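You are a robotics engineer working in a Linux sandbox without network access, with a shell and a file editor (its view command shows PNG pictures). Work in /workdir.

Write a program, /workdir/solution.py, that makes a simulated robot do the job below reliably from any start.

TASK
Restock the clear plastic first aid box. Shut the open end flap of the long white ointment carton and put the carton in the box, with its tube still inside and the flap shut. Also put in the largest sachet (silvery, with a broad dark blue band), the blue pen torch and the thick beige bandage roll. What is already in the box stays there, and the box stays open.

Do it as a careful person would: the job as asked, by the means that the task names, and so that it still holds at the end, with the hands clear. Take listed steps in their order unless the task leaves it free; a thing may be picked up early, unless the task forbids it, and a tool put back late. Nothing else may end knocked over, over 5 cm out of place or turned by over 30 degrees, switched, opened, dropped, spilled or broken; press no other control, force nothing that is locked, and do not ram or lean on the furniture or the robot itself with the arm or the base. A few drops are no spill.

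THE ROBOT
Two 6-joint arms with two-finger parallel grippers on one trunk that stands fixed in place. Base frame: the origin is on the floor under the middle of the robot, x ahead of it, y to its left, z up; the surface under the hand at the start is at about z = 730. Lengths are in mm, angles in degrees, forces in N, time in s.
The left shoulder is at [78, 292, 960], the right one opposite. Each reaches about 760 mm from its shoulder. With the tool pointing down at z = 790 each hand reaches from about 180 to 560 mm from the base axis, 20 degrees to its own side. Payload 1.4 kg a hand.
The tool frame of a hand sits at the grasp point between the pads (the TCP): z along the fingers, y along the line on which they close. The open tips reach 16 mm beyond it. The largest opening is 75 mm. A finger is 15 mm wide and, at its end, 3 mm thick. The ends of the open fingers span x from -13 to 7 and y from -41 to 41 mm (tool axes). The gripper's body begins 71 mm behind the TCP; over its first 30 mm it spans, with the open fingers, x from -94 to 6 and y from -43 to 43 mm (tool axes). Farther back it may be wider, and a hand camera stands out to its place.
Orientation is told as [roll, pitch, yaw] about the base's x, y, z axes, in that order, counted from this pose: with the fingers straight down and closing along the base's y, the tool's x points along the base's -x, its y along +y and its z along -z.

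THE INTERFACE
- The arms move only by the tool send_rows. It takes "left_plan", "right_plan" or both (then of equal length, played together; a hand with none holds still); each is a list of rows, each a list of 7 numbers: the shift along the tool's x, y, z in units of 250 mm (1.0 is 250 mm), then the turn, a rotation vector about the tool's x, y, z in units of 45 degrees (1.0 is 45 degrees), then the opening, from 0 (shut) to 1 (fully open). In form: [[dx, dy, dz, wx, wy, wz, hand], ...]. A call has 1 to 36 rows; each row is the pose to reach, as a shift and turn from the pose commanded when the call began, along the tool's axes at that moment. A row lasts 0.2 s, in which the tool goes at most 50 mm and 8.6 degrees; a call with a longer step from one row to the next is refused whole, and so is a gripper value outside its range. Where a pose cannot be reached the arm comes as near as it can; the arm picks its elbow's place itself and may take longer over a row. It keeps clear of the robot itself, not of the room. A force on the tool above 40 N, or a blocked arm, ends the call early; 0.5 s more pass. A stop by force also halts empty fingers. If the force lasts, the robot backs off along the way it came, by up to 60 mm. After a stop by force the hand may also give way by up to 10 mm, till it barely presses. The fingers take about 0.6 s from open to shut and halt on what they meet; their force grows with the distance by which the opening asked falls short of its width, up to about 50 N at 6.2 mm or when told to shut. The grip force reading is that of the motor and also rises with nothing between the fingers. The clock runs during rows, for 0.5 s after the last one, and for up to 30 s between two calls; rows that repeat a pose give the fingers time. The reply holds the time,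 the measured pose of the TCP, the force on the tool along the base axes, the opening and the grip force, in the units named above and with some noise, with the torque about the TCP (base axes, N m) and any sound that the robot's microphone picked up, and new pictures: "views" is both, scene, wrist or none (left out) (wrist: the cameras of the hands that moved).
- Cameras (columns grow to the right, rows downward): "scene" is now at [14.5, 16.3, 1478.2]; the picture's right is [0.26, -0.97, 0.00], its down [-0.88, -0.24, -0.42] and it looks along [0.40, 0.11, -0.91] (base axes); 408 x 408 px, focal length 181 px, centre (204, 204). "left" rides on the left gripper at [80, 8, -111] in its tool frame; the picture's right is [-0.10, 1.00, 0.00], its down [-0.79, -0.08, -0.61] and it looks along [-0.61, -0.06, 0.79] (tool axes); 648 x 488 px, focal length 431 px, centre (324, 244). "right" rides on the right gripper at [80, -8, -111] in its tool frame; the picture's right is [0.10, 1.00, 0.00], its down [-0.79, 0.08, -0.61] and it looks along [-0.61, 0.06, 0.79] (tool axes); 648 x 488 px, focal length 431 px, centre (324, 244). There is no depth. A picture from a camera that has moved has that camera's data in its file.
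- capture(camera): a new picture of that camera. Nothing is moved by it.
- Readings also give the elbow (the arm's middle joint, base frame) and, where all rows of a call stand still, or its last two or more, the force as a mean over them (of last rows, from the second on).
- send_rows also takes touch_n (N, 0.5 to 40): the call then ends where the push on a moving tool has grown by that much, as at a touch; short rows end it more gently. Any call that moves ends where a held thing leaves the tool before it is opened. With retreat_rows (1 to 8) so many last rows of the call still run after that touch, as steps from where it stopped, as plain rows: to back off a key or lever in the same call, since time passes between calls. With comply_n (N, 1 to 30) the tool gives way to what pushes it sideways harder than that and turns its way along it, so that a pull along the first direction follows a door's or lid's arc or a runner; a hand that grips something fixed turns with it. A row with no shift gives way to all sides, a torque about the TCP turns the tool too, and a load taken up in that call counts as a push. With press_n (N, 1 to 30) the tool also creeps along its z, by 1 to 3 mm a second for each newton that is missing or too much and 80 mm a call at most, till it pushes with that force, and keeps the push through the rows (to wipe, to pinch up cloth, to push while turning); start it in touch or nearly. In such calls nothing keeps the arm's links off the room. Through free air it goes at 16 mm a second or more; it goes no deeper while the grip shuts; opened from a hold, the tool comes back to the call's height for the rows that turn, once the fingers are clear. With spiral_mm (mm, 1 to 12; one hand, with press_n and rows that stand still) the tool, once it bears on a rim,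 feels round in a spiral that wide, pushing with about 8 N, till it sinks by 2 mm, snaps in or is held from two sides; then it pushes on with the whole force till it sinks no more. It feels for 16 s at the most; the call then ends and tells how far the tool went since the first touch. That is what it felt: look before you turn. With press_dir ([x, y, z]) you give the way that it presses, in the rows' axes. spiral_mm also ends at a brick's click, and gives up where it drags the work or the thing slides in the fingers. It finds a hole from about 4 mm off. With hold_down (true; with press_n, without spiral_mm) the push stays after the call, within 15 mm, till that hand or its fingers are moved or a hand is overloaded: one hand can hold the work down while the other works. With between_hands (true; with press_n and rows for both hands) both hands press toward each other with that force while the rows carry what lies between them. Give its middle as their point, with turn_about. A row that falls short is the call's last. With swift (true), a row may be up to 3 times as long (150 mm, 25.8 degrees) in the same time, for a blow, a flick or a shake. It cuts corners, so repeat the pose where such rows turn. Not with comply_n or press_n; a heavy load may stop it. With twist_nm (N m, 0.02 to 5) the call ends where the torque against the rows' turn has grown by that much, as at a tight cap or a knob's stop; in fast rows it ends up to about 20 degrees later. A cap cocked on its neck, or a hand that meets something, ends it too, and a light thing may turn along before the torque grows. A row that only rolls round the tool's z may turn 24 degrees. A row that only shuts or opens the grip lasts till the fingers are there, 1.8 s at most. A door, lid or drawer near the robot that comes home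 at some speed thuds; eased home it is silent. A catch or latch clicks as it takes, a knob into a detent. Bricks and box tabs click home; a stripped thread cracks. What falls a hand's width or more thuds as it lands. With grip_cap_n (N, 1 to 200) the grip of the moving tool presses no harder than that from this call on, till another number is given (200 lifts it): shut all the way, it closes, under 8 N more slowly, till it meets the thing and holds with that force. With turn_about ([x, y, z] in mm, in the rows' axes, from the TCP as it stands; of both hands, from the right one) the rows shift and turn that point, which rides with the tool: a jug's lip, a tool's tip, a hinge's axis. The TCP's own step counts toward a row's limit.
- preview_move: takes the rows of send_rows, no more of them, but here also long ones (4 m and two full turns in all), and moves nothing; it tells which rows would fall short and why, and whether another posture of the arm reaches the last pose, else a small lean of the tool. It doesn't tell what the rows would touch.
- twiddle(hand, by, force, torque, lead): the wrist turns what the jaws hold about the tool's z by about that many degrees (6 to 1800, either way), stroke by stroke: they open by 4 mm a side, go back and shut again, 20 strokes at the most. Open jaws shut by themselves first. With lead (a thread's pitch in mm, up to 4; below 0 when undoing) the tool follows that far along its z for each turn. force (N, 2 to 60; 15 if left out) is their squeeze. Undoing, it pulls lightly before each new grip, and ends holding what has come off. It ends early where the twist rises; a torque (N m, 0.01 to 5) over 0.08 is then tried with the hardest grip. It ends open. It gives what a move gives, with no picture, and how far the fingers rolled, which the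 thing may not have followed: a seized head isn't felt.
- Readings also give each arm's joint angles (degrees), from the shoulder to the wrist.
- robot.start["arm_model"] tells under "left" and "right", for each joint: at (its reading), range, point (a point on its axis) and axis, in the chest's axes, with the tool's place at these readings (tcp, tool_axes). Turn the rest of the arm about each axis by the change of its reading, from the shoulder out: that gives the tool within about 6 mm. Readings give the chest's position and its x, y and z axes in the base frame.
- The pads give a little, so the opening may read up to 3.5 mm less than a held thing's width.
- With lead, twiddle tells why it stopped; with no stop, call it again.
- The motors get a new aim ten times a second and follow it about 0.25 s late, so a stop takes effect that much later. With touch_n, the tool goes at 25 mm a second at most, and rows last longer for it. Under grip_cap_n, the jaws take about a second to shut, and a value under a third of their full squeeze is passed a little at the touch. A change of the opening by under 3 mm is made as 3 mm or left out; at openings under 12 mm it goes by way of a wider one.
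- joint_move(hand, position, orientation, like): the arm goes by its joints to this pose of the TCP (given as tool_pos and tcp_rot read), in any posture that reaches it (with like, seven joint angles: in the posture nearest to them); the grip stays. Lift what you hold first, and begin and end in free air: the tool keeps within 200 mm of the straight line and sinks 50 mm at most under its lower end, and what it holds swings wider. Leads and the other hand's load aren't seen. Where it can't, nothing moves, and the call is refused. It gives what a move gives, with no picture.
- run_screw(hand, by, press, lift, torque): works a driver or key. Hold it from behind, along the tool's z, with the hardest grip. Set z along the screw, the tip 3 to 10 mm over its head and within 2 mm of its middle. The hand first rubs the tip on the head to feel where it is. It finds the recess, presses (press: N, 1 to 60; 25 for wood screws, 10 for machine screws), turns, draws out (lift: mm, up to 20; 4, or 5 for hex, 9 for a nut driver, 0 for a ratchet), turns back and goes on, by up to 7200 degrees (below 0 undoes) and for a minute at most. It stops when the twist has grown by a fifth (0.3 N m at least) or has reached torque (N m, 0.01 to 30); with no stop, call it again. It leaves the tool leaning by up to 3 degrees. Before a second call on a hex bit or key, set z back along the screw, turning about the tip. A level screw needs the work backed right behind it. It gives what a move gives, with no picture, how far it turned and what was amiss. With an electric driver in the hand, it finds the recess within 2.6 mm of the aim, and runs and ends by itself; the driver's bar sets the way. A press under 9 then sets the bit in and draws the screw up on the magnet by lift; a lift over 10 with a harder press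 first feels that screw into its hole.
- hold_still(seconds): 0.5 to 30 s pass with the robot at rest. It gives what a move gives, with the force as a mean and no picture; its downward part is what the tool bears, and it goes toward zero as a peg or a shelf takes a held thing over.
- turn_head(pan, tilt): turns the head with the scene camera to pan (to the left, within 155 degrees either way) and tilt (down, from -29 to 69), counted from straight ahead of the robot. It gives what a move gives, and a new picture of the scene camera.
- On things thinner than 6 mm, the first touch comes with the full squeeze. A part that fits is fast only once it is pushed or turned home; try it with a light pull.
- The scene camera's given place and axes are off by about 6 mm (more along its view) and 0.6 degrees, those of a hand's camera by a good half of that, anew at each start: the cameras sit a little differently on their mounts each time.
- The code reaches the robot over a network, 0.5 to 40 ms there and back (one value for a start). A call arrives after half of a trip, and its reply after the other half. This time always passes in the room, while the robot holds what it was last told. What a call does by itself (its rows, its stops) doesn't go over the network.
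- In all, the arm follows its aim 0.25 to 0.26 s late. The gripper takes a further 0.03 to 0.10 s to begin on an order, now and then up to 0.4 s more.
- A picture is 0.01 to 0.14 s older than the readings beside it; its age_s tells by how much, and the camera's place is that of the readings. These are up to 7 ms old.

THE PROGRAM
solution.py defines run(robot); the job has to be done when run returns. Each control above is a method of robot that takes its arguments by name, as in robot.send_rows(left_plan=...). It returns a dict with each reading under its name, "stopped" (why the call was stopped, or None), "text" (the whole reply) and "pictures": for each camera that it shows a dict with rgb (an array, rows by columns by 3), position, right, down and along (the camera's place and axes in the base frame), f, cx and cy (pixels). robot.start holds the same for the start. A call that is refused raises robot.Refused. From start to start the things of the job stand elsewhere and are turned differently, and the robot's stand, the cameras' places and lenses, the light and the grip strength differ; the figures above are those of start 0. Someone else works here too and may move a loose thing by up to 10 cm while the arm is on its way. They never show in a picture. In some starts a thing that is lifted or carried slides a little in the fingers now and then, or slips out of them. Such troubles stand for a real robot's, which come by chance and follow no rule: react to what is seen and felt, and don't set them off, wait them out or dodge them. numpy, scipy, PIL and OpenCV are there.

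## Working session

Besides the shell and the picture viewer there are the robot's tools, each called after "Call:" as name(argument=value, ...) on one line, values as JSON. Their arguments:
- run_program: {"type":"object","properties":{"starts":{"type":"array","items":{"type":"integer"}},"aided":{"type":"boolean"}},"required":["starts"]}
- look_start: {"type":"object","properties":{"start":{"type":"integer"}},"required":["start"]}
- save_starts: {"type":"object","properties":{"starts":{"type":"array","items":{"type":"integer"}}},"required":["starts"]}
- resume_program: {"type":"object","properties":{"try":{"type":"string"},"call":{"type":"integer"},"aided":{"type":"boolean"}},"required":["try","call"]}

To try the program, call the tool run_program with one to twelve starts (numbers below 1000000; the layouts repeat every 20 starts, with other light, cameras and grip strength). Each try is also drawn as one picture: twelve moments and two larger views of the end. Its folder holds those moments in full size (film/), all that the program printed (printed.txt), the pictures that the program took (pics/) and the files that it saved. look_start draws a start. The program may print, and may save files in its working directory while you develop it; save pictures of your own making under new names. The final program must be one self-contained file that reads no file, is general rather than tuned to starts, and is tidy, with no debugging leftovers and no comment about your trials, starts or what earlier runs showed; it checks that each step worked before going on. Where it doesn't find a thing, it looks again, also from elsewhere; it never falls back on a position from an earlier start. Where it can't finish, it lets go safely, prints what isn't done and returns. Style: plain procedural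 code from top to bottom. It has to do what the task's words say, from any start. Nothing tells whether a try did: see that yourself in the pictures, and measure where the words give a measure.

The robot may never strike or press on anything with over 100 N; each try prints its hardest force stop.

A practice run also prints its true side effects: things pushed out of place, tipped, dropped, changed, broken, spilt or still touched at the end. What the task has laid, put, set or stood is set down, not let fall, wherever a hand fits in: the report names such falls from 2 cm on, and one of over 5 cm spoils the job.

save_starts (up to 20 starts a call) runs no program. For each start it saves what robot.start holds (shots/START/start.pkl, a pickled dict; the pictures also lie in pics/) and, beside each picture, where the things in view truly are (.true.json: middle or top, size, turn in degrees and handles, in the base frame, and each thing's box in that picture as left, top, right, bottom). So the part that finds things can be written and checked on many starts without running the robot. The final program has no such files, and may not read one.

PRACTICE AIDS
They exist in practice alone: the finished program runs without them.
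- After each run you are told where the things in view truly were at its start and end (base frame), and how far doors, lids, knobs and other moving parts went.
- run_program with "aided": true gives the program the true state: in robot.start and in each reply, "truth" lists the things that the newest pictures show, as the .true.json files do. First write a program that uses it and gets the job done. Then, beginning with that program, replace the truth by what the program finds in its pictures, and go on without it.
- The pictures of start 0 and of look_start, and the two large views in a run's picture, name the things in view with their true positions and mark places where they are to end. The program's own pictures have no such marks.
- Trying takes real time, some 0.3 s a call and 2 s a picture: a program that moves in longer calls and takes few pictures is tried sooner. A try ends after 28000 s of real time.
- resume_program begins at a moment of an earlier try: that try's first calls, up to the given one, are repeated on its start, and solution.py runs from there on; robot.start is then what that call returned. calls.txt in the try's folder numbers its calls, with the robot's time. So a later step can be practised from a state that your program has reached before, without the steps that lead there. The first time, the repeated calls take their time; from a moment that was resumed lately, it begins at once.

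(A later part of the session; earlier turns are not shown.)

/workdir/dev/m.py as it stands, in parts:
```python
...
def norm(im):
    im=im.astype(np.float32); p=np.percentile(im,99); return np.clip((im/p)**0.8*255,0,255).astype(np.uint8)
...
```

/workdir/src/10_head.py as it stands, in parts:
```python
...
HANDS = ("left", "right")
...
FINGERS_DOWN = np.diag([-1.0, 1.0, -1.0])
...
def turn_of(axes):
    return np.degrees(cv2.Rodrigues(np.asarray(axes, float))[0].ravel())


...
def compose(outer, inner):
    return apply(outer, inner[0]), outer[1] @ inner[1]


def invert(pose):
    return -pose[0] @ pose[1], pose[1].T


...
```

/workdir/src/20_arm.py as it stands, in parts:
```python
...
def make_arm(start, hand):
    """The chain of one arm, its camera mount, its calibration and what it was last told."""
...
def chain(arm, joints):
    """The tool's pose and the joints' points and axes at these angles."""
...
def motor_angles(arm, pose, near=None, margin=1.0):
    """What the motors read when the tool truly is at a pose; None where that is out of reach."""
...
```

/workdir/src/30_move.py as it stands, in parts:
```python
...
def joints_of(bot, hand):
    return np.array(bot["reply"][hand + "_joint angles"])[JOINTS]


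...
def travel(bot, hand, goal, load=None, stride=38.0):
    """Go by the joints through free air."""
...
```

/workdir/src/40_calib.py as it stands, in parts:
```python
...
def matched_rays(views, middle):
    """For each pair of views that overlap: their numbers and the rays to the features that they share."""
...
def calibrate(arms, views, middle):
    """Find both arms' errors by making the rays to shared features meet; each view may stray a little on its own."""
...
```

```bash
cd /workdir && cat src/30_move.py src/40_calib.py dev/x1.py dev/build.sh dev/m.py
```

```text
# ---------------------------------------------------------------- moving

def other(hand):
    return HANDS[1 - HANDS.index(hand)]


def joints_of(bot, hand):
    return np.array(bot["reply"][hand + "_joint angles"])[JOINTS]


def pose_of(bot, hand):
    return true_pose(bot["arms"][hand], joints_of(bot, hand))


def balls_of(bot, hand):
    return arm_balls(bot["arms"][hand], joints_of(bot, hand), bot["reply"][hand + "_width"])


def play(bot, hand, path, **options):
    """Lead the motors through a list of joint angles, a row each and ahead of their friction. Tells what stopped them."""
    arm = bot["arms"][hand]
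    last, aims = joints_of(bot, hand), []
    offset = arm["told"] - arm["lead"] - last
    for joints in path:
        arm["lead"] = np.clip(arm["lead"] + 8 * (joints - last), -FRICTION_LAG, FRICTION_LAG)
        aims.append(np.clip(joints + offset + arm["lead"], arm["range"][:, 0] + 0.2, arm["range"][:, 1] - 0.2))
        last = joints
    while aims:
        batch, aims = aims[:36], aims[36:]
        steps = [compose(invert(chain(arm, arm["told"])[0]), chain(arm, aim)[0]) for aim in batch]
        rows = [np.r_[step[0] / 250, turn_of(step[1]) / 45, arm["opening"] / OPEN].tolist() for step in steps]
        reply = bot["reply"] = bot["robot"].send_rows(**{hand + "_plan": rows}, **options)
        arm["told"] = batch[-1]
        if reply["stopped"] or "out of reach" in reply["text"] or "press_n" in options:
            arm["told"] = joints_of(bot, hand) + arm["lead"]
        if reply["stopped"]:
            return reply["stopped"]
    return None


def hold(bot, hand, opening, rows=1, **options):
    """Set the fingers' opening while the arm stands."""
    arm = bot["arms"][hand]
    arm["opening"] = float(opening)
    bot["reply"] = bot["robot"].send_rows(**{hand + "_plan": [[0] * 6 + [opening / OPEN]] * rows}, **options)
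    return bot["reply"][hand + "_width"]


def sweep(arm, start, goal, stride=38.0):
    """Joint angles from start to goal, evenly spaced in steps that a row can take."""
    probes = [chain(arm, start + (goal - start) * k / 12)[0] for k in range(13)]
    most = max(max(length(b[0] - a[0]) / stride, length(turn_of(b[1] @ a[1].T)) * 6.2 / stride) for a, b in zip(probes, probes[1:]))
    count = int(np.ceil(12 * most + 0.01))
    return [start + (goal - start) * k / count for k in range(1, count + 1)]


def line(arm, joints, goal, stride):
    """Joint angles along the straight line from the tool's pose at these angles to a goal; None if it is out of reach."""
    start, path = true_pose(arm, joints), []
    count = int(np.ceil(max(length(goal[0] - start[0]), 6.2 * length(turn_of(goal[1] @ start[1].T))) / stride + 0.01))
    for k in range(1, count + 1):
        joints = motor_angles(arm, between(start, goal, k / count), joints, 0.3)
        if joints is None:
            return None
        path.append(joints)
    return path


def slide(bot, hand, goal, stride=15.0, **options):
    """Move the tool straight to a true pose. Tells what stopped it."""
    path = line(bot["arms"][hand], joints_of(bot, hand), goal, stride)
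    if path is None:
        raise Trouble("a pose is out of reach")
    return play(bot, hand, path, **options)


def settle(bot, hand, goal, within=1.0, stride=15.0):
    """Move straight to a pose in free air and work off what the soft joints leave."""
    for _ in range(4):
        stopped = slide(bot, hand, goal, stride)
        if stopped:
            raise Trouble("the " + hand + " hand was stopped: " + stopped)
        now = pose_of(bot, hand)
        if length(now[0] - goal[0]) < within and length(turn_of(now[1] @ goal[1].T)) < 0.6 * within:
            return


def lowest(arm, joints, extra=None):
    balls = hand_balls(OPEN) if extra is None else np.vstack([hand_balls(OPEN), extra])
    return float((apply(true_pose(arm, joints), balls[:, :3])[:, 2] - balls[:, 3]).min())


def route(bot, hand, start, goal, load=None, stride=38.0):
    """A way by the joints that does not sag under its ends and keeps off the other arm; None if there is none."""
    arm, others = bot["arms"][hand], balls_of(bot, other(hand))
    floor = min(lowest(arm, start, load), lowest(arm, goal, load), TABLE + 130) - 4
    room = min([25.0] + [gap_between(arm_balls(arm, q, OPEN), others) - 5 for q in (start, goal)])
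    for back in (0, 5, 10, 18, 30, 45):
        middle = (start + goal) / 2 + [0, -back, back / 4, 0, 0, 0]
        path = sweep(arm, start, middle, stride) + sweep(arm, middle, goal, stride)
        if all(lowest(arm, q, load) > floor and gap_between(arm_balls(arm, q, OPEN), others) > room for q in path):
            return path
    return None


def travel(bot, hand, goal, load=None, stride=38.0):
    """Go by the joints through free air."""
    path = route(bot, hand, joints_of(bot, hand), goal, load, stride)
    if path is None:
        raise Trouble("there is no free way for the " + hand + " arm")
    stopped = play(bot, hand, path)
    if stopped:
        raise Trouble("the " + hand + " hand was stopped: " + stopped)


def park_angles(bot, hand):
    side = 1 if hand == "left" else -1
    return motor_angles(bot["arms"][hand], (np.array([215.0, 330.0 * side, TABLE + 260]), FINGERS_DOWN))


def park(bot, hand):
    if np.abs(park_angles(bot, hand) - joints_of(bot, hand)).max() > 6:
        travel(bot, hand, park_angles(bot, hand))


def look(bot, hand):
    """A new picture of a hand's camera, with the camera's true pose."""
    arm = bot["arms"][hand]
    view = dict(bot["robot"].capture(camera=hand)["pictures"][hand], hand=hand, joints=joints_of(bot, hand))
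    view["pose"] = camera_pose(arm, view["joints"])
    view["free"] = free_pixels(arm, view, bot["reply"][hand + "_width"])
    return view


def viewpoints(bot, hand, spot, distances=(230, 290, 350)):
    """Joint angles from which a hand's camera sees a spot, with the hand well above the table's things."""
    arm, others, found = bot["arms"][hand], balls_of(bot, other(hand)), []
    swing = np.degrees(np.arctan2(*(spot - arm["points"][0])[1::-1]))
    for distance, lean, sway, roll in itertools.product(distances, (-10, 10, 30), (-18, 0, 18), (-70, -35, 0, 35, 70)):
        axes = about_z(swing) @ turn([0, -lean, 0]) @ turn([sway, 0, 0]) @ about_z(roll) @ FINGERS_DOWN
        pose = (spot - axes @ (arm["mount"][0] + distance * unit(np.array([-0.42, 0, 0.91]))), axes)
        if pose[0][0] < 190 or pose[0][2] < TABLE + 115:
            continue
        joints = motor_angles(arm, pose, margin=5)
        if joints is not None and lowest(arm, joints) > TABLE + 110 and gap_between(arm_balls(arm, joints, OPEN), others) > 50:
            found.append(joints)
    return found


def most_varied(choices, count):
    """Of a list of joint angles, so many that differ most, in an order that is short to go through."""
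    picked = choices[:1]
    while 0 < len(picked) < min(count, len(choices)):
        picked.append(max(choices, key=lambda q: min(length((q - p) * [2, 1, 1, 1, 2, 0.7]) for p in picked)))
    return sorted(picked, key=lambda q: q[5])


# ---------------------------------------------------------------- pictures

def lens(view):
    return np.array([[view["f"], 0, view["cx"] - 0.5], [0, view["f"], view["cy"] - 0.5], [0, 0, 1]])


def project(view, points):
    seen = local(view["pose"], points) @ lens(view).T
    return seen[..., :2] / np.maximum(seen[..., 2:], 1e-6)


def rays(view, pixels):
    """Unit directions through pixels, in the camera's own axes."""
    return unit(np.c_[pixels, np.ones(len(pixels))] @ np.linalg.inv(lens(view)).T)


def on_level(view, pixels, height):
    ways = rays(view, pixels) @ view["pose"][1].T
    return view["pose"][0] + ways * ((height - view["pose"][0][2]) / np.minimum(ways[:, 2:], -1e-3))


def free_pixels(arm, view, opening):
    """The part of a hand camera's picture that its own gripper leaves free."""
    free = np.full(view["rgb"].shape[:2], 255, np.uint8)
    own = dict(view, pose=arm["mount"])
    tip = [(7, 0, 15), (7, 3, 15), (-6, 0, 16), (7, 0, -5), (7, 7, -5), (-22, 0, -5)]
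    root = [(7, 0, -5), (7, 7, -5), (-22, 0, -5), (8, 20, -38), (8, 27, -63), (8, 0, -63), (-62, 0, -58), (-62, 26, -63)]
    for side, part in itertools.product((-1, 1), (tip, root)):
        points = (np.array(part) + [0, opening / 2, 0]) * [1, side, 1]
        cv2.fillConvexPoly(free, cv2.convexHull(project(own, points).astype(np.int32)), 0)
    free[int(0.76 * len(free)):] = 0
    return cv2.erode(free, np.ones((9, 9), np.uint8))


def level_map(view, frame, half, scale):
    """The homography from a plan of the frame's x-y plane, at scale px per mm, to the picture."""
    plan = np.array([[1 / scale, 0, -half[0]], [0, -1 / scale, half[1]], [0, 0, 0]])
    ways = frame[1] @ plan + np.outer(frame[0] - view["pose"][0], [0, 0, 1])
    return lens(view) @ view["pose"][1].T @ ways


def plan_of(view, image, frame, half, scale):
    """An image of the view redrawn from straight above, and which of its pixels were in sight."""
    matrix = level_map(view, frame, half, scale)
    size = (int(2 * half[0] * scale) + 1, int(2 * half[1] * scale) + 1)
    plan = cv2.warpPerspective(image, matrix, size, flags=cv2.INTER_LINEAR | cv2.WARP_INVERSE_MAP)
    seen = cv2.warpPerspective(view["free"], matrix, size, flags=cv2.INTER_NEAREST | cv2.WARP_INVERSE_MAP)
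    ahead = matrix[2, 0] * np.arange(size[0]) + matrix[2, 1] * np.arange(size[1])[:, None] + matrix[2, 2] > 0
    return plan, (seen > 0) & ahead


# ---------------------------------------------------------------- calibration

def fit_mount(arm, views):
    """Shift the camera on its mount until the open fingertips lie where the pictures show them."""
    greys = [view["rgb"].mean(axis=2, dtype=np.float32) for view in views]
    grey = np.percentile([g / g.mean() for g in greys], 70, axis=0).astype(np.float32)
    grey = cv2.GaussianBlur(grey, (0, 0), 0.8)
    own, tips = dict(views[0], pose=arm["mount"]), []
    for side in (-1, 1):
        x, y = np.round(project(own, TIP + [0, side * TIP_SPAN / 2, 0]) - 50).astype(int)
        window = cv2.resize(grey[y:y + 110, x:x + 100], None, fx=4, fy=4, interpolation=cv2.INTER_CUBIC)
        dark = window < np.percentile(window, [3, 80]).mean()
        labels = cv2.connectedComponents(dark.astype(np.uint8))[1]
        rows, columns = np.nonzero(labels == np.bincount(labels[-1], dark[-1]).argmax())
        top = np.sort(rows)[40]
        tips.append([x + (columns[rows < top + 20].mean() + 0.5) / 4 - 0.5, y + (top + 0.5) / 4 - 0.5])
    ways = rays(own, np.array(tips)) @ arm["mount"][1].T
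    ways /= ways[:, 2:]
    place = TIP - ways.mean(axis=0) * TIP_SPAN / (ways[1, 1] - ways[0, 1])
    if length(place - arm["mount"][0]) < 20:
        arm["mount"] = (place, arm["mount"][1])


def corner_features(view, middle):
    """SIFT features of the table top, taken in a plan view so that they match between far-apart views."""
    grey = cv2.cvtColor(view["rgb"], cv2.COLOR_RGB2GRAY)
    grey = cv2.convertScaleAbs(grey, alpha=220 / max(np.percentile(grey, 97), 1))
    frame = flat_pose(middle[0], middle[1], TABLE + 15, 0)
    plan, seen = plan_of(view, grey, frame, (300, 300), 1.5)
    seen = cv2.erode(seen.astype(np.uint8), np.ones((9, 9), np.uint8))
    keys, words = cv2.SIFT_create(600, contrastThreshold=0.03).detectAndCompute(plan, seen)
    if len(keys) < 10:
        return None
    spots = np.array([key.pt for key in keys])
    pixels = cv2.perspectiveTransform(spots[None], level_map(view, frame, (300, 300), 1.5))[0]
    return spots, words, rays(view, pixels)


def matched_rays(views, middle):
    """For each pair of views that overlap: their numbers and the rays to the features that they share."""
    features, pairs = [corner_features(view, middle) for view in views], []
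    for (i, a), (j, b) in itertools.combinations([(i, f) for i, f in enumerate(features) if f], 2):
        if length(views[i]["pose"][0] - views[j]["pose"][0]) < 30:
            continue
        found = cv2.BFMatcher().knnMatch(a[1], b[1], k=2)
        found = np.array([(m.queryIdx, m.trainIdx) for m, n in found if m.distance < 0.75 * n.distance], int).reshape(-1, 2)
        found = found[np.linalg.norm(a[0][found[:, 0]] - b[0][found[:, 1]], axis=1) < 150]
        if len(found) < 10:
            continue
        agree = cv2.estimateAffine2D(a[0][found[:, 0]], b[0][found[:, 1]], ransacReprojThreshold=25)[1]
        found = found[agree.ravel() > 0]
        if len(found) >= 10:
            pairs.append((i, j, a[2][found[:, 0]], b[2][found[:, 1]]))
    return pairs


def calibrate(arms, views, middle):
    """Find both arms' errors by making the rays to shared features meet; each view may stray a little on its own."""
    for arm in arms.values():
        fit_mount(arm, [view for view in views if view["hand"] == arm["name"]])
    pairs = matched_rays(views, middle)
    count, size = len(views), len(ERROR_SPREAD)
    spread = np.r_[ERROR_SPREAD, ERROR_SPREAD, np.tile([0.6, 0.6, 0.6, 0.15, 0.15, 0.15], count)]
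    guess = np.zeros(len(spread))
    for tolerance in (40, 20, 10, 5, 3, 2, 1.5, 1, 1, 0.7, 0.7, 0.7):
        poses, slopes = [], np.zeros((6 * count, len(guess)))
        for i, view in enumerate(views):
            arm, first, own = arms[view["hand"]], size * HANDS.index(view["hand"]), 2 * size + 6 * i
            errors = guess[first:first + size]
            place, axes = camera_pose(arm, view["joints"], errors)
            poses.append((place + guess[own:own + 3], turn(guess[own + 3:own + 6]) @ axes))
            slopes[6 * i:6 * i + 6, own:own + 6] = np.eye(6)
            for k, nudge in enumerate(np.eye(size) * 0.05):
                moved = camera_pose(arm, view["joints"], errors + nudge)
                slopes[6 * i:6 * i + 6, first + k] = np.r_[moved[0] - place, turn_of(moved[1] @ axes.T)] / 0.05
        normal, pull, met = np.zeros((6 * count, 6 * count)), np.zeros(6 * count), np.zeros(count)
        for i, j, a, b in pairs:
            a, b, base = a @ poses[i][1].T, b @ poses[j][1].T, poses[j][0] - poses[i][0]
            way = unit(base)
            gain = views[i]["f"] / np.sqrt((np.cross(way, a) ** 2 + np.cross(way, b) ** 2).sum(axis=1))
            miss = np.cross(a, b) @ way
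            across = (np.cross(a, b) - np.outer(miss, way)) / length(base)
            rows = gain[:, None] * np.c_[-across, np.radians(np.cross(a, np.cross(b, way))),
                                         across, np.radians(np.cross(b, np.cross(way, a)))]
            weight = 1 / (1 + (gain * miss / tolerance) ** 2) / max(tolerance, 1) ** 2
            index = np.r_[6 * i:6 * i + 6, 6 * j:6 * j + 6]
            normal[np.ix_(index, index)] += rows.T @ (rows * weight[:, None])
            pull[index] += rows.T @ (weight * gain * miss)
            met[[i, j]] += (np.abs(gain * miss) < 1).sum()
        guess -= np.linalg.solve(slopes.T @ normal @ slopes + np.diag(spread ** -2.0), slopes.T @ pull + guess / spread ** 2)
    for k, hand in enumerate(HANDS):
        arms[hand]["errors"] = guess[k * size:(k + 1) * size]
    for view, pose in zip(views, poses):
        view["pose"] = pose
    return met


import pickle
np.set_printoptions(suppress=True,precision=2,linewidth=170)
def run(robot):
    bot={'robot':robot,'reply':robot.start,'arms':{h:make_arm(robot.start,h) for h in HANDS}}
    T={t['name']:t for t in robot.start['truth']}; views=[]; lag=[]
    def go(h,q):
        q0=joints_of(bot,h); travel(bot,h,q); lag.append((h,q0,q,joints_of(bot,h),bot['arms'][h]['told'].copy(),bot['arms'][h]['lead'].copy()))
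    park(bot,'right'); park(bot,'left')
    scene=robot.capture(camera='scene')['pictures']['scene']
    spot=(np.array(T['ointment carton']['centre'])+T['rehydration salts sachet']['centre'])/2 if 'rehydration salts sachet' in T else np.array(T['ointment carton']['centre'])
    for h,ys in(('left',(380,160)),('right',(-240,-30))):
        for x,y in((230,ys[0]),(230,ys[1]),(370,ys[1]),(370,ys[0])):
            q=motor_angles(bot['arms'][h],(np.array([x,y,980.]),FINGERS_DOWN))
            if q is None: print('no',h,x,y); continue
            go(h,q); views.append(look(bot,h))
        vp=viewpoints(bot,h,spot); print(h,len(vp))
        for q in most_varied(vp,6): go(h,q); views.append(look(bot,h))
        # small steps
        p=pose_of(bot,h)
        for d in([0,0,-15],[0,0,-5],[0,0,2],[3,0,0],[-2,0,0],[0,2,0],[0,-1,0],[0,0,20]):
            p=shifted(p,d); q0=joints_of(bot,h); q=motor_angles(bot['arms'][h],p,q0); 
            if q is None: break
            slide(bot,h,p); lag.append((h+'s',q0,q,joints_of(bot,h),bot['arms'][h]['told'].copy(),bot['arms'][h]['lead'].copy(),pose_of(bot,h)[0]-p[0]))
        park(bot,h)
    pickle.dump(dict(start=robot.start,views=views,scene=scene,lag=lag),open('log.pkl','wb'))
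#!/bin/bash
# build.sh [extra]: concatenate the sources (and a dev file) into solution.py
cd /workdir; cat src/*.py "$@" > solution.py; python3 -m py_compile solution.py && wc -l solution.py
#!/usr/bin/env python3
# montage: m.py out cols scale files...
import sys,cv2,numpy as np,os
def norm(im):
    im=im.astype(np.float32); p=np.percentile(im,99); return np.clip((im/p)**0.8*255,0,255).astype(np.uint8)
def montage(ims,cols,scale=1.,labels=None):
    out=[]
    H=max(i.shape[0] for i in ims); W=max(i.shape[1] for i in ims)
    for k,i in enumerate(ims):
        if i.ndim==2: i=np.dstack([i]*3)
        c=np.zeros((H,W,3),np.uint8); c[:i.shape[0],:i.shape[1]]=i
        if scale!=1: c=cv2.resize(c,None,fx=scale,fy=scale,interpolation=cv2.INTER_AREA if scale<1 else cv2.INTER_CUBIC)
        if labels: cv2.putText(c,str(labels[k]),(3,14),0,0.45,(0,0,255),1,cv2.LINE_AA)
        out.append(c)
    while len(out)%cols: out.append(np.zeros_like(out[0]))
    return np.vstack([np.hstack(out[i:i+cols]) for i in range(0,len(out),cols)])
if __name__=='__main__':
    fs=sys.argv[4:]
    cv2.imwrite(sys.argv[1],montage([norm(cv2.imread(f)) for f in fs],int(sys.argv[2]),float(sys.argv[3]),[os.path.basename(f)[:-4] for f in fs]))
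```

```bash
cd /workdir && cat dev/t9.py; cat > dev/t14.py <<'E'
import pickle,numpy as np,sys
sys.path.insert(0,'/workdir')
np.set_printoptions(suppress=True,precision=2,linewidth=170)
rows=[]
for s in (22,23,26,39):
    L=pickle.load(open(f'runs/006_start{s}/log.pkl','rb'))
    print(s)
    for l in L['lag']:
        h,q0,q,qr=l[:4]
        if h.endswith('s'):
            if s in(22,23): print(h,'dq',q-q0,'err',qr-q,'pos',l[6])
        else:
            rows.append(np.r_[(q-q0),(qr-q),l[5]])
R=np.array(rows)
for j in range(6):
    m=np.abs(R[:,j])>3
    e=R[m,6+j]*np.sign(R[m,j])
    print(j,m.sum(),'signed err mean',e.mean().round(3),'sd',e.std().round(3),'raw mean',R[m,6+j].mean().round(3))
E
python3 dev/t14.py
```

```text
import glob,pickle,time,sys
for f in ['10_head','20_arm','40_calib']: exec(open(f'src/{f}.py').read())
np.set_printoptions(suppress=True,precision=1,linewidth=170)
def tri(views,pairs):
    P=[]
    for i,j,a,b in pairs:
        A,B=views[i]['pose'],views[j]['pose']; a=a@A[1].T; b=b@B[1].T; t=B[0]-A[0]; c=(a*b).sum(1)
        s=(a@t-c*(b@t))/(1-c*c); u=(c*(a@t)-b@t)/(1-c*c); X=A[0]+a*s[:,None]; Y=B[0]+b*u[:,None]
        ok=(np.linalg.norm(X-Y,axis=1)<.8)&(c<np.cos(np.radians(15))); P.append(((X+Y)/2)[ok])
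    return np.vstack(P)
def report(P,T):
    for n,z0 in [('rehydration salts sachet',734),('ointment carton',755),('plaster strip',731),('wipe sachet',734),('blister pack',734),('antiseptic bottle',764),('crepe bandage',773),('pen torch',746)]:
        if n in T:
            c=np.array(T[n]['centre']); s=(np.linalg.norm(P[:,:2]-c[:2],axis=1)<35)&(np.abs(P[:,2]-z0)<15)
            if s.sum()>5: print('      ',n[:10],c[:2],s.sum(),'dz',round(np.median(P[s,2])-z0,1),end=';')
    print()
for d in ['runs/005_start0','runs/005_start4','runs/005_start8']:
    L=pickle.load(open(d+'/log.pkl','rb')); G=pickle.load(open(d+'/gt.pkl','rb'))
    arms={h:make_arm(L[0],h) for h in HANDS}; views=[]; T={t['name']:t for r in L for t in r['truth']}; gp=[]
    for h in HANDS:
        ck={g['reply']['clock']:g for g in G[h][:20]}; seen=set()
        for r in L:
            if r['clock'] in ck and r['clock'] not in seen and h in r['pictures']:
                seen.add(r['clock']); v=dict(r['pictures'][h],hand=h,joints=np.array(r[h+'_joint angles'])[JOINTS]); v['pose']=camera_pose(arms[h],v['joints']); v['free']=free_pixels(arms[h],v,75); views.append(v); gp.append(ck[r['clock']]['pose'])
    pairs=matched_rays(views,T['ointment carton']['centre'])
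    met=calibrate(arms,views,T['ointment carton']['centre']); print(d); report(tri(views,pairs),T)
    for v,g in zip(views,gp): v['pose']=g
    for h in HANDS: report(tri(views,[p for p in pairs if views[p[0]]['hand']==h==views[p[1]]['hand']]),T)
22
lefts dq [ 0.    1.07  2.79 -3.86  0.   -0.  ] err [-0.    0.23  0.11 -0.54 -0.    0.1 ] pos [ 1.35 -0.58 -1.29]
lefts dq [ 0.    0.18  0.79 -0.77 -0.   -0.1 ] err [-0.   -0.18  0.11 -0.13  0.   -0.7 ] pos [-0.38  0.2   0.06]
lefts dq [-0.    0.02 -0.47  0.65  0.    0.7 ] err [ 0.2  -0.02 -0.13  0.65  0.1   0.6 ] pos [-1.47  0.34  0.88]
lefts dq [-0.56  0.66 -0.34 -0.95 -0.05 -0.98] err [-0.34 -0.06 -0.36 -0.35  0.05 -0.62] pos [ 3.27 -0.15  1.29]
lefts dq [ 0.58 -0.37  0.67  0.55 -0.08  0.87] err [-0.18 -0.33  0.33  0.35 -0.42  0.13] pos [-2.96  0.4  -0.24]
lefts dq [-0.4   0.08 -0.15 -0.46  0.5  -0.74] err [ 0.    0.22 -0.25 -0.44  0.5   0.04] pos [3.35 0.23 0.21]
lefts dq [ 0.28 -0.1   0.16  0.5  -0.54  0.27] err [ 0.02 -0.3   0.34  0.5  -0.06 -0.07] pos [-3.54  1.25 -0.14]
lefts dq [-0.01 -1.14 -4.05  4.64  0.06  0.07] err [ 0.11  0.14 -0.25 -0.04 -0.06 -0.07] pos [ 1.08 -0.97  0.56]
rights dq [-0.   -0.07  3.5  -3.43 -0.    0.  ] err [ 0.1   0.07  0.2  -0.07  0.   -0.  ] pos [-0.64  0.46 -1.13]
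rights dq [-0.1  -0.05  0.91 -1.06  0.   -0.  ] err [ 0.1  -0.05 -0.11 -0.14  0.1   0.  ] pos [0.98 0.43 0.56]
rights dq [-0.1   0.04 -0.33  0.59 -0.1   0.  ] err [-0.   -0.04  0.13  0.31 -0.1  -0.  ] pos [-1.89 -0.01 -0.01]
rights dq [-0.08  0.72 -1.04 -0.07  0.1  -0.08] err [-0.02 -0.02 -0.26 -0.23  0.3  -0.02] pos [ 2.17 -0.7   0.81]
rights dq [ 0.07 -0.43  0.86  0.07 -0.3   0.08] err [ 0.43  0.33  0.74  0.03 -0.3   0.22] pos [-3.84  2.81 -4.32]
rights dq [-0.11 -0.26 -0.84 -0.01  0.3   0.09] err [-0.19 -0.04 -0.36  0.11  0.2   0.31] pos [ 1.39 -1.18  1.6 ]
rights dq [ 0.03  0.    0.42 -0.12 -0.2  -0.47] err [ 0.07 -0.3   0.78 -1.08 -0.3  -0.33] pos [ 0.93  1.17 -2.05]
rights dq [-0.07  0.39 -5.45  5.66  0.3   0.33] err [-0.13 -0.29  0.05  0.44  0.3   0.17] pos [-1.89 -1.79  1.63]
23
lefts dq [-0.    1.59  1.83 -3.42 -0.   -0.  ] err [ 0.   -0.29 -0.13  0.22  0.1   0.  ] pos [ 0.47 -0.15  2.3 ]
lefts dq [-0.    0.86  0.7  -1.36 -0.1  -0.  ] err [ 0.    0.04 -0.    0.16  0.    0.2 ] pos [-0.31  0.45 -0.44]
lefts dq [ 0.   -0.28 -0.22  0.3   0.   -0.2 ] err [ 0.1   0.28  0.02  0.1  -0.1  -0.8 ] pos [-1.7   0.61 -2.33]
lefts dq [-0.52  0.02 -0.39 -0.25 -0.04  0.35] err [-0.18 -0.02 -0.11 -0.35 -0.06  0.45] pos [ 2.24 -1.17  1.38]
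lefts dq [ 0.46 -0.18  0.36  0.45  0.15 -0.16] err [-0.16 -0.02  0.54 -0.05  0.05 -0.64] pos [-1.25  3.72 -2.78]
lefts dq [-0.05 -0.31 -0.1  -0.17 -0.12  0.43] err [ 0.05  0.01 -0.3  -0.53  0.12  0.67] pos [ 2.66 -3.5   2.66]
lefts dq [ 0.05  0.15  0.08  0.64 -0.09 -0.56] err [ 0.15 -0.15 -0.08  0.86 -0.21 -0.34] pos [-2.92  1.25 -0.06]
lefts dq [-0.14 -1.97 -2.36  3.7   0.22  0.34] err [-0.26  0.27 -0.34  0.2   0.18  0.26] pos [2.33 0.72 0.04]
rights dq [-0.   -2.77  8.94 -6.18 -0.   -0.  ] err [ 0.1  -0.03  2.96 -1.22  0.2   0.7 ] pos [ -3.55  -4.08 -13.25]
rights dq [-0.1  -0.38 -1.01 -0.31 -0.2  -0.7 ] err [-0.2  -0.62 -1.59  0.11 -0.3  -0.7 ] pos [ 4.4   4.08 13.23]
rights dq [0.2  0.77 0.84 0.49 0.3  0.7 ] err [ 0.1  -0.37  2.16  0.11  0.3   0.4 ] pos [-4.68 -6.15 -6.92]
rights dq [-0.36  1.57 -4.51  0.94 -0.34 -0.68] err [-0.14  0.43 -2.09  0.66 -0.46 -0.42] pos [2.12 2.9  5.78]
rights dq [ 0.31 -1.24  3.67 -1.37  0.49  0.61] err [-0.01  0.44  1.53 -0.83  0.41  0.29] pos [ -0.68  -3.09 -10.77]
rights dq [ 0.14  0.8  -3.96  2.07 -0.39 -0.16] err [ 0.06 -0.7   0.86 -0.57 -0.11 -0.24] pos [-0.45  0.77  2.42]
rights dq [-0.12  0.08  0.35 -0.04  0.1   0.18] err [-0.08 -0.18  0.05  0.54  0.3   0.32] pos [ 0.11 -2.52  1.31]
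26
39
0 70 signed err mean -0.094 sd 1.868 raw mean -0.185
1 66 signed err mean -0.357 sd 0.878 raw mean 0.074
2 58 signed err mean 0.148 sd 0.579 raw mean -0.092
3 45 signed err mean 0.264 sd 0.451 raw mean 0.019
4 42 signed err mean -0.255 sd 1.406 raw mean -0.249
5 68 signed err mean 0.094 sd 0.322 raw mean 0.055
```

```bash
cd /workdir && cat > dev/t14.py <<'E'
import pickle,numpy as np,sys
np.set_printoptions(suppress=True,precision=2,linewidth=190,floatmode='fixed',formatter={'float':lambda x:'%6.2f'%x})
for s in (22,23,26,39):
    L=pickle.load(open(f'runs/006_start{s}/log.pkl','rb'))
    print(s)
    for l in L['lag']:
        h,q0,q,qr,told,lead=l[:6]
        if not h.endswith('s'): print(h[0],'q',np.round(q).astype(int),'r-told',qr-told,'sg',np.sign(lead).astype(int),'told-lead-q',np.abs(told-lead-q).max().round(2))
E
python3 dev/t14.py
```

```text
22
l q [-20 -10 113  76  90 -20] r-told [ -0.51  -0.33   0.78  -0.16   0.12  -0.24] sg [-1  1 -1 -1 -1 -1] told-lead-q 0.46
l q [ 33  -4 108  76  90  33] r-told [  0.10  -0.46   0.72  -0.36  -0.62   0.07] sg [ 1  1 -1 -1  1  1] told-lead-q 0.76
l q [22 24 75 81 90 22] r-told [  0.21  -0.62   0.65  -0.64  -0.33   0.30] sg [-1  1 -1  1  1 -1] told-lead-q 0.86
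l q [-13  20  81  79  90 -13] r-told [ -0.16   1.11  -0.61  -0.11   0.16  -0.07] sg [-1 -1  1 -1 -1 -1] told-lead-q 0.27
l q [-47   7 123  66  77 -92] r-told [  0.10   0.66  -0.80   0.35   0.50   0.49] sg [-1 -1  1 -1 -1 -1] told-lead-q 0.76
l q [ -4   3 114  79 103 -48] r-told [ -0.60   0.60   0.23  -0.47  -0.37  -0.62] sg [ 1 -1 -1  1  1  1] told-lead-q 0.31
l q [-59 -15 143  54  70  34] r-told [  0.54   0.36  -0.62   0.38   0.54  -0.08] sg [-1 -1  1 -1 -1  1] told-lead-q 0.35
l q [-24 -30 148  52  90  37] r-told [ -0.25   0.35  -0.55   0.50  -0.40  -0.40] sg [ 1 -1  1 -1  1  1] told-lead-q 15.45
l q [ -3  11 120  65 103  58] r-told [  0.03  -1.00   0.85  -0.03  -0.61  -0.22] sg [ 1  1 -1  1  1  1] told-lead-q 0.0
l q [ 23 -17 134  70 109  86] r-told [  0.34   0.54  -0.62   0.19  -0.60   0.08] sg [ 1 -1  1  1  1  1] told-lead-q 0.65
r q [ 16 -11 114  76  90  16] r-told [  0.14  -0.58   0.79   0.38   0.09  -0.20] sg [ 1  1 -1 -1 -1  1] told-lead-q 0.69
r q [52 16 86 78 90 52] r-told [ -0.06  -0.69   0.89  -0.40  -0.32  -0.09] sg [ 1  1 -1  1  1  1] told-lead-q 0.39
r q [10 19 82 79 90 10] r-told [ -0.08  -0.26   0.10  -0.15   0.48   0.19] sg [-1  1 -1  1 -1 -1] told-lead-q 0.34
23
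l q [-21 -10 113  76  90 -21] r-told [  0.24  -0.51   0.81  -0.02   0.69   0.58] sg [-1  1 -1 -1 -1 -1] told-lead-q 0.7
l q [ 33  -4 108  75  90  33] r-told [ -0.16  -0.53   0.69  -0.19  -0.41  -0.02] sg [ 1  1 -1 -1  1  1] told-lead-q 0.52
l q [22 24 75 81 90 22] r-told [  0.36  -0.56   0.45  -0.33  -0.31   0.50] sg [-1  1 -1  1  1 -1] told-lead-q 0.69
l q [-13  20  81  79  90 -13] r-told [  0.21   0.59  -0.06   0.03   0.56   0.34] sg [-1 -1  1 -1 -1 -1] told-lead-q 0.21
l q [ 16  35  84  55  70 -83] r-told [ -0.26  -0.51  -0.47   0.45   0.24   0.17] sg [ 1  1  1 -1 -1 -1] told-lead-q 0.49
l q [ 25  -3 132  21  88 -73] r-told [ -0.23   0.42  -0.40   0.29  -0.41  -0.54] sg [ 1 -1  1 -1  1  1] told-lead-q 0.23
l q [ 48   4 126  27 117 -51] r-told [ -0.31  -0.68   0.30  -0.04  -0.72  -0.32] sg [ 1  1 -1  1  1  1] told-lead-q 0.21
l q [ 11   6 123  28  64  53] r-told [  0.18  -0.21   0.26  -0.11   0.41  -0.20] sg [-1  1 -1  1 -1  1] told-lead-q 0.46
l q [32 28 80 63 91 73] r-told [ -0.11  -0.73   0.75  -0.40  -0.09  -0.25] sg [ 1  1 -1  1  1  1] told-lead-q 0.39
l q [ 54  12 117  30 119  95] r-told [ -0.22   0.54  -0.42   0.25  -0.52  -0.15] sg [ 1 -1  1 -1  1  1] told-lead-q 0.38
r q [ 16 -11 114  76  90  16] r-told [ -0.14  -0.26   0.28   0.65  -0.40  -0.47] sg [ 1  1 -1 -1  1  1] told-lead-q 0.51
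r q [52 16 86 78 90 52] r-told [ -0.13  -0.56   0.42  -0.29   0.10  -0.25] sg [ 1  1 -1  1 -1  1] told-lead-q 0.27
r q [10 19 82 79 90 10] r-told [ -0.25  -0.61   0.06  -0.09  -0.20   0.24] sg [-1  1 -1  1  1 -1] told-lead-q 0.3
r q [ 22  25 103  30  63 -89] r-told [ -0.11  -0.86  -0.04   0.06   0.62   0.52] sg [ 1  1  1 -1 -1 -1] told-lead-q 0.5
r q [ 53  52  42  80 110 -58] r-told [ -0.04  -1.09   1.01  -0.57  -0.29  -0.30] sg [ 1  1 -1  1  1  1] told-lead-q 0.51
r q [ 59  21 108  28 116 -19] r-told [ -0.10   0.85  -0.67   0.52  -0.26  -0.24] sg [ 1 -1  1 -1  1  1] told-lead-q 0.74
r q [ 32  61  37  75  71 -11] r-told [  0.24  -0.87   0.47  -0.24   0.51  -0.51] sg [-1  1 -1  1 -1  1] told-lead-q 0.5
r q [ 28  21 103  30  66  57] r-told [  0.16   0.84  -0.45   0.43   0.22  -0.34] sg [-1 -1  1 -1 -1  1] told-lead-q 0.52
r q [ 53  68  25  81 110  82] r-told [ -0.09   0.50  -2.27   0.65  -0.55  -0.45] sg [ 1  1 -1  1  1  1] told-lead-q 0.49
26
l q [-21 -10 113  76  90 -20] r-told [ -0.17  -0.65   0.55   0.12   0.21  -0.23] sg [-1  1 -1 -1 -1 -1] told-lead-q 0.9
l q [ 33  -4 108  75  90  33] r-told [ -0.05  -0.29   0.56  -0.44  -0.29  -0.42] sg [ 1  1 -1  1  1  1] told-lead-q 0.63
l q [22 24 75 81 90 22] r-told [  0.28  -0.54   0.46  -0.38   0.21   0.21] sg [-1  1 -1  1 -1 -1] told-lead-q 0.2
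l q [-13  20  81  79  90 -13] r-told [  0.02   0.58  -0.33   0.19   0.12   0.24] sg [-1 -1  1 -1  1 -1] told-lead-q 0.19
l q [ -2  33  87  74  75 -84] r-told [ -0.21  -0.65  -0.25   0.08   0.39   0.29] sg [ 1  1  1 -1 -1 -1] told-lead-q 0.52
l q [  3 -41 154  37  86 -77] r-told [ -0.04   0.58  -0.50   0.46  -0.07  -0.00] sg [ 1 -1  1 -1  1  1] told-lead-q 0.42
l q [ 33   1 117  60 110 -48] r-told [ -0.21  -0.43   0.63  -0.35  -0.42  -0.50] sg [ 1  1 -1  1  1  1] told-lead-q 0.4
l q [-20 -23 146  41  59  38] r-told [  0.37   0.29  -0.37   0.47   0.76  -0.38] sg [-1 -1  1 -1 -1  1] told-lead-q 0.15
l q [12 33 85 73 90 70] r-told [ -0.10  -0.57   0.54  -0.47  -0.53  -0.35] sg [ 1  1 -1  1  1  1] told-lead-q 0.36
l q [ 54 -13 143  41 123  80] r-told [ -0.36   0.09  -0.16  -0.05  -0.51   0.17] sg [ 1 -1  1 -1  1  1] told-lead-q 0.22
r q [ 16 -11 114  76  90  16] r-told [  0.04  -0.51   0.82   0.08  -0.14  -0.00] sg [ 1  1 -1 -1 -1  1] told-lead-q 0.39
r q [52 16 86 78 90 52] r-told [ -0.34  -0.84   0.80  -0.07  -0.51  -0.68] sg [ 1  1 -1  1  1  1] told-lead-q 0.51
r q [10 19 82 79 90 10] r-told [  0.04  -0.33   0.00   0.21   0.39   0.39] sg [-1  1 -1  1 -1 -1] told-lead-q 0.49
r q [ 42  38  81  36  64 -86] r-told [ -0.28  -0.76   0.12   0.22   0.21   0.15] sg [ 1  1 -1 -1 -1 -1] told-lead-q 0.71
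r q [ 71  34  86  34 114 -58] r-told [ -0.21   0.86  -0.17  -0.34  -0.64  -0.46] sg [ 1 -1  1 -1  1  1] told-lead-q 0.43
r q [ 58  28  95  27  90 -36] r-told [  0.21  -0.43  -0.36   0.44   0.49  -0.50] sg [-1  1  1 -1 -1  1] told-lead-q 0.84
r q [ 75  36  85  34 115  15] r-told [ -0.14  -0.81   0.76  -0.82  -0.37  -0.53] sg [ 1  1 -1  1  1  1] told-lead-q 0.19
r q [47 36 81 37 67 59] r-told [  0.04   0.83   0.31   0.09   0.22  -0.45] sg [-1  1 -1  1 -1  1] told-lead-q 0.46
r q [62 31 87 32 92 73] r-told [ -0.24   0.75  -0.51   0.35  -0.50  -0.35] sg [ 1 -1  1 -1  1  1] told-lead-q 1.18
39
l q [-21 -10 113  76  90 -21] r-told [  0.27  -0.18   0.25   0.34   0.40   0.22] sg [-1  1 -1 -1 -1 -1] told-lead-q 0.36
l q [ 33  -4 108  76  90  33] r-told [ -0.29  -0.30   0.34   0.28  -0.49  -0.44] sg [ 1  1 -1 -1  1  1] told-lead-q 0.3
l q [22 24 75 81 90 22] r-told [  0.05  -0.76   0.33  -0.05  -0.39   0.01] sg [-1  1 -1  1  1 -1] told-lead-q 0.22
l q [-13  20  81  79  90 -13] r-told [  0.10   0.84  -0.14  -0.08   0.51   0.06] sg [-1 -1  1 -1 -1 -1] told-lead-q 0.45
l q [ 22  33  87  54  70 -84] r-told [ -0.09  -0.43  -0.31   0.39   0.60   0.43] sg [ 1  1  1 -1 -1 -1] told-lead-q 0.58
l q [ 31  -5 134  22  88 -74] r-told [ -0.27   0.43  -0.41   0.47  -0.28  -0.26] sg [ 1 -1  1 -1  1  1] told-lead-q 0.24
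l q [ 55   2 128  27 117 -50] r-told [ -0.04  -0.78   0.76  -0.34  -0.37  -0.10] sg [ 1  1 -1  1  1  1] told-lead-q 0.14
l q [ 17   3 125  29  64  52] r-told [  0.12  -0.34   0.42  -0.15   0.39  -0.64] sg [-1  1 -1  1 -1  1] told-lead-q 0.43
l q [38 25 84 61 91 73] r-told [ -0.32  -0.73   0.36  -0.22  -0.40  -0.49] sg [ 1  1 -1  1  1  1] told-lead-q 0.35
l q [ 61  10 120  30 119  95] r-told [ -0.10   0.67  -0.54   0.64  -0.40  -0.07] sg [ 1 -1  1 -1  1  1] told-lead-q 0.38
r q [ 16 -11 114  77  90  16] r-told [ -0.50  -0.87   1.06   0.22   0.31  -0.45] sg [ 1  1 -1 -1 -1  1] told-lead-q 0.86
r q [52 16 86 78 90 52] r-told [ -0.30  -1.00   1.04  -0.52  -0.39  -0.36] sg [ 1  1 -1  1  1  1] told-lead-q 0.52
r q [10 19 82 79 90 10] r-told [  0.37  -0.36   0.11  -0.02   0.52   0.81] sg [-1  1 -1  1 -1 -1] told-lead-q 0.65
r q [ 19  16 115  28  62 -92] r-told [ -0.02   0.63  -0.13  -0.01   0.70   0.72] sg [ 1 -1  1 -1 -1 -1] told-lead-q 0.48
r q [ 39  32  74  64  90 -73] r-told [ -0.30  -0.78   0.82  -0.46  -0.35  -0.44] sg [ 1  1 -1  1  1  1] told-lead-q 0.51
r q [ 59  11 119  26 116 -53] r-told [ -0.13   0.42  -0.23   0.35  -0.51  -0.33] sg [ 1 -1  1 -1  1  1] told-lead-q 0.43
r q [ 26  12 115  28  65  55] r-told [  0.20  -0.40   0.37   0.06   0.26  -0.42] sg [-1  1 -1  1 -1  1] told-lead-q 0.32
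r q [ 64  16 114  28 118  57] r-told [ -0.09  -0.54   0.53   0.18  -0.32  -0.28] sg [ 1  1 -1 -1  1  1] told-lead-q 0.56
r q [ 54  47  64  63 110  83] r-told [  0.20  -0.83   0.90  -0.51   0.50  -0.50] sg [-1  1 -1  1 -1  1] told-lead-q 0.32
```

```bash
cd /workdir && cat > dev/lib.py <<'E'
import glob,pickle,time,sys,os
for f in sorted(glob.glob('/workdir/src/*.py')): exec(compile(open(f).read(),f,'exec'))
sys.path.insert(0,'/workdir/dev')
from m import norm,montage
np.set_printoptions(suppress=True,precision=1,linewidth=170)
def tri(views,pairs):
    P=[]
    for i,j,a,b in pairs:
        A,B=views[i]['pose'],views[j]['pose']; a=a@A[1].T; b=b@B[1].T; t=B[0]-A[0]; c=(a*b).sum(1)
        s=(a@t-c*(b@t))/(1-c*c); u=(c*(a@t)-b@t)/(1-c*c); X=A[0]+a*s[:,None]; Y=B[0]+b*u[:,None]
        ok=(np.linalg.norm(X-Y,axis=1)<.8)&(c<np.cos(np.radians(15))); P.append(((X+Y)/2)[ok])
    return np.vstack(P)
E
cat > dev/t15.py <<'E'
exec(open('dev/lib.py').read())
for s in (22,23,26,39):
    L=pickle.load(open(f'runs/006_start{s}/log.pkl','rb')); st=L['start']; views=L['views']
    T={t['name']:t for t in st['truth']}
    arms={h:make_arm(st,h) for h in HANDS}; mid=T['ointment carton']['centre']
    pairs=matched_rays(views,mid); t0=time.time(); met=calibrate(arms,views,mid); print(s,len(views),met,time.time()-t0)
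    P=tri(views,pairs)
    for n,t in T.items():
        c=np.array(t['centre']); sel=(np.linalg.norm(P[:,:2]-c[:2],axis=1)<25)
        if sel.sum()>8: print('   ',n[:22].ljust(22),c,t.get('size'),sel.sum(),np.percentile(P[sel,2],[25,50,75]))
    pickle.dump((arms,views,pairs,T),open(f'runs/006_start{s}/cal.pkl','wb'))
print(T['ointment carton'])
E
python3 dev/t15.py
```

```text
22 13 [532. 286.  91.  73. 369. 461. 446. 464. 425. 451.   0.   0.   0.] 2.083021879196167
    carton flap            [217. 233. 758.] None 25 [755.9 756.4 757.9]
    ointment carton        [218. 304. 742.] [118.0, 31.0, 25.0] 455 [755.3 755.5 755.7]
    rehydration salts sach [250. 464. 732.] None 56 [733.1 733.3 733.7]
    bottle cap             [366. 295. 750.] [23.0, 23.0, 14.0] 17 [765.5 767.2 767.6]
    antiseptic bottle      [405. 295. 750.] [52.0, 28.0, 87.0] 138 [764.5 764.6 764.9]
23 19 [  76.  346. 1270.  239.  425.  687.  912.  773.  656.  745.  197.  259.  264.  172.  802.  676.  717. 1050. 1020.] 3.5333001613616943
    carton flap            [354. -24. 758.] None 805 [755.4 755.6 756.5]
    ointment carton        [405.  25. 742.] [118.0, 31.0, 25.0] 1608 [754.8 755.  755.1]
    rehydration salts sach [540. 116. 732.] None 118 [731.2 731.9 732.2]
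26 19 [ 451.  330. 1044.  740.  166.  350.  731.  853.  637.  400.    0.  292.    0.  642.  716.  549.  597.  643.  559.] 3.50996470451355
    carton flap            [367.  83. 758.] None 194 [752.6 754.5 755. ]
    ointment carton        [368. 154. 742.] [118.0, 31.0, 25.0] 1077 [752.5 752.7 752.8]
    rehydration salts sach [400. 314. 732.] None 123 [731.3 731.5 731.8]
    antiseptic bottle      [555. 145. 750.] [52.0, 28.0, 87.0] 14 [759.2 759.5 759.5]
39 19 [  52.  518. 1050.  150.  343.  558.  760.  802.  723.  577.  517.  665.  727.  405.  980.  738. 1074.  790.  825.] 3.6394636631011963
    carton flap            [318. -59. 758.] None 639 [752.3 752.6 754.3]
    ointment carton        [369. -10. 742.] [118.0, 31.0, 25.0] 1729 [751.7 751.9 752.1]
    rehydration salts sach [505.  81. 732.] None 102 [728.3 728.7 729.1]
    antiseptic bottle      [ 495. -149.  750.] [52.0, 28.0, 87.0] 23 [759.3 759.6 759.9]
{'name': 'ointment carton', 'centre': [369.0, -10.0, 742.0], 'size': [118.0, 31.0, 25.0], 'yaw': -136.0, 'tilt': 0, 'foot_top_z': [730.0, 755.0]}
```

```bash
cd /workdir && cat > dev/x2.py <<'E'
import pickle
np.set_printoptions(suppress=True,precision=2,linewidth=170)
def run(robot):
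    bot={'robot':robot,'reply':robot.start,'arms':{h:make_arm(robot.start,h) for h in HANDS}}
    log=[]
    h='left'; arm=bot['arms'][h]
    travel(bot,h,motor_angles(arm,(np.array([380,250,900.]),FINGERS_DOWN)))
    def cmd(aim,n=1):
        step=compose(invert(chain(arm,arm['told'])[0]),chain(arm,aim)[0])
        r=bot['reply']=robot.send_rows(left_plan=[np.r_[step[0]/250,turn_of(step[1])/45,1].tolist()]*n)
        arm['told']=aim; log.append((aim,joints_of(bot,h),r['left_tool_pos'],r['left_tcp_rot'],r['left_wrist_force'],r['clock']))
    q=arm['told'].copy(); s=np.array([1,1,-1,1,1,1.])
    for d in [.25]*10+[-.25]*14+[.25]*8+[0]*3+[-1,-1,1,1,1,-2,2,-.5,-.5,.5,.5]:
        q=q+s*d; cmd(q)
    r=robot.hold_still(seconds=3); bot['reply']=r; cmd(q)
    pickle.dump(log,open('log.pkl','wb'))
E
dev/build.sh dev/x2.py
```

```text
534 solution.py
```

Call:
run_program(starts=[0,1], aided=true)

```text
start 0: the program ran to its end; ended at 40 s after 49 calls; force stops 0; side effects: none; picture: runs/007_start0/film.png
truly, at the start (base frame, mm): carton flap middle [283.0, 47.0, 758.0], turned to 100.0 degrees (shut 0.0, open 150.0); ointment carton middle [334.0, 96.0, 742.0], turned -136.0 degrees; first aid box middle [492.0, 18.0, 770.0], turned -44.0 degrees; rehydration salts sachet middle [469.0, 187.0, 732.0]; pen torch middle [257.0, -93.0, 738.0], turned -53.0 degrees; crepe bandage middle [409.0, -129.0, 750.0]; torch key middle [271.0, -112.0, 748.0], slid to -0.0 (shut 0.0, open 2.0); surgical tape roll middle [402.0, -6.0, 757.0], turned 45.0 degrees; blister pack middle [198.0, -226.0, 732.0], turned -45.0 degrees; bottle cap middle [432.0, -15.0, 750.0], turned 46.0 degrees; antiseptic bottle middle [460.0, -43.0, 750.0], turned 46.0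 degrees; gauze bandage middle [467.0, 51.0, 751.0]; gauze swab middle [480.0, 18.0, 757.0], its own corners [[437.0, -2.0, 769.0], [500.0, -26.0, 751.0], [525.0, 37.0, 750.0], [463.0, 62.0, 771.0]], 100% lying open; clear plastic bag middle [502.0, 35.0, 761.0]; first aid lid middle [492.0, 18.0, 736.0], turned 136.0 degrees; cotton wool roll middle [547.0, 71.0, 753.0]
truly, at the end (base frame, mm): carton flap middle [283.0, 47.0, 758.0], turned to 100.0 degrees (shut 0.0, open 150.0); ointment carton middle [334.0, 96.0, 742.0], turned -136.0 degrees; first aid box middle [492.0, 18.0, 770.0], turned -44.0 degrees; rehydration salts sachet middle [469.0, 187.0, 732.0]; pen torch middle [257.0, -93.0, 738.0], turned -53.0 degrees; crepe bandage middle [409.0, -129.0, 750.0]; torch key middle [271.0, -112.0, 748.0], slid to -0.0 (shut 0.0, open 2.0); gauze bandage middle [467.0, 51.0, 751.0]; clear plastic bag middle [502.0, 35.0, 761.0]; cotton wool roll middle [547.0, 71.0, 753.0]; gauze swab middle [480.0, 18.0, 757.0], its own corners [[437.0, -2.0, 769.0], [500.0, -26.0, 751.0], [525.0, 37.0, 750.0], [463.0, 62.0, 771.0]], 100% lying open; surgical tape roll middle [402.0, -6.0, 757.0], turned 45.0 degrees; first aid lid middle [492.0, 18.0, 736.0], turned 136.0 degrees; bottle cap middle [432.0, -15.0, 750.0], turned 46.0 degrees; blister pack middle [198.0, -226.0, 732.0], turned -45.0 degrees; antiseptic bottle middle [460.0, -43.0, 750.0], turned 46.0 degrees
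truly, parts that move: carton flap turns from 0 (shut) to 150 (open) degrees: 100 at the start, 100 to 100 on the way, 100 at the end; torch key slides from 0 (shut) to 2 (open) mm: -0 at the start, -0 to -0 on the way, -0 at the end

start 1: the program ran to its end; ended at 40 s after 49 calls; force stops 0; side effects: none; picture: runs/007_start1/film.png
truly, at the start (base frame, mm): carton flap middle [267.0, 183.0, 758.0], turned to 100.0 degrees (shut 0.0, open 150.0); ointment carton middle [268.0, 254.0, 742.0], turned -91.0 degrees; first aid box middle [436.0, 311.0, 770.0], turned 1.0 degrees; rehydration salts sachet middle [300.0, 414.0, 732.0]; pen torch middle [271.0, -16.0, 738.0], turned -18.0 degrees; crepe bandage middle [480.0, 148.0, 750.0]; torch key middle [294.0, -24.0, 748.0], slid to -0.0 (shut 0.0, open 2.0); gauze bandage middle [394.0, 317.0, 751.0]; clear plastic bag middle [430.0, 329.0, 761.0]; cotton wool roll middle [437.0, 388.0, 753.0]; gauze swab middle [427.0, 302.0, 757.0], its own corners [[410.0, 257.0, 769.0], [472.0, 285.0, 751.0], [445.0, 347.0, 750.0], [383.0, 321.0, 771.0]], 100% lying open; surgical tape roll middle [389.0, 230.0, 757.0], turned 90.0 degrees; blister pack middle [400.0, -70.0, 732.0], turned 0.0 degrees; bottle cap middle [416.0, 245.0, 750.0], turned 91.0 degrees; first aid lid middle [436.0, 310.0, 736.0], turned -179.0 degrees; antiseptic bottle middle [455.0, 245.0, 750.0], turned 91.0 degrees
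truly, at the end (base frame, mm): carton flap middle [267.0, 183.0, 758.0], turned to 100.0 degrees (shut 0.0, open 150.0); ointment carton middle [268.0, 254.0, 742.0], turned -91.0 degrees; first aid box middle [436.0, 311.0, 770.0], turned 1.0 degrees; rehydration salts sachet middle [300.0, 414.0, 732.0]; pen torch middle [271.0, -16.0, 738.0], turned -18.0 degrees; crepe bandage middle [480.0, 148.0, 750.0]; surgical tape roll middle [389.0, 230.0, 757.0], turned 90.0 degrees; bottle cap middle [416.0, 245.0, 750.0], turned 91.0 degrees; gauze swab middle [427.0, 302.0, 757.0], its own corners [[410.0, 257.0, 769.0], [472.0, 285.0, 751.0], [445.0, 347.0, 750.0], [383.0, 321.0, 771.0]], 100% lying open; gauze bandage middle [394.0, 317.0, 751.0]; clear plastic bag middle [430.0, 329.0, 761.0]; antiseptic bottle middle [455.0, 245.0, 750.0], turned 91.0 degrees; first aid lid middle [436.0, 310.0, 736.0], turned -179.0 degrees; cotton wool roll middle [437.0, 388.0, 753.0]; torch key middle [294.0, -24.0, 748.0], slid to -0.0 (shut 0.0, open 2.0); plaster strip middle [568.0, 272.0, 731.0], its own corners [[525.0, 206.0, 731.0], [611.0, 206.0, 731.0], [611.0, 338.0, 731.0], [525.0, 338.0, 730.0]], 100% lying open
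truly, parts that move: carton flap turns from 0 (shut) to 150 (open) degrees: 100 at the start, 100 to 100 on the way, 100 at the end; torch key slides from 0 (shut) to 2 (open) mm: -0 at the start, -0 to -0 on the way, -0 at the end
```

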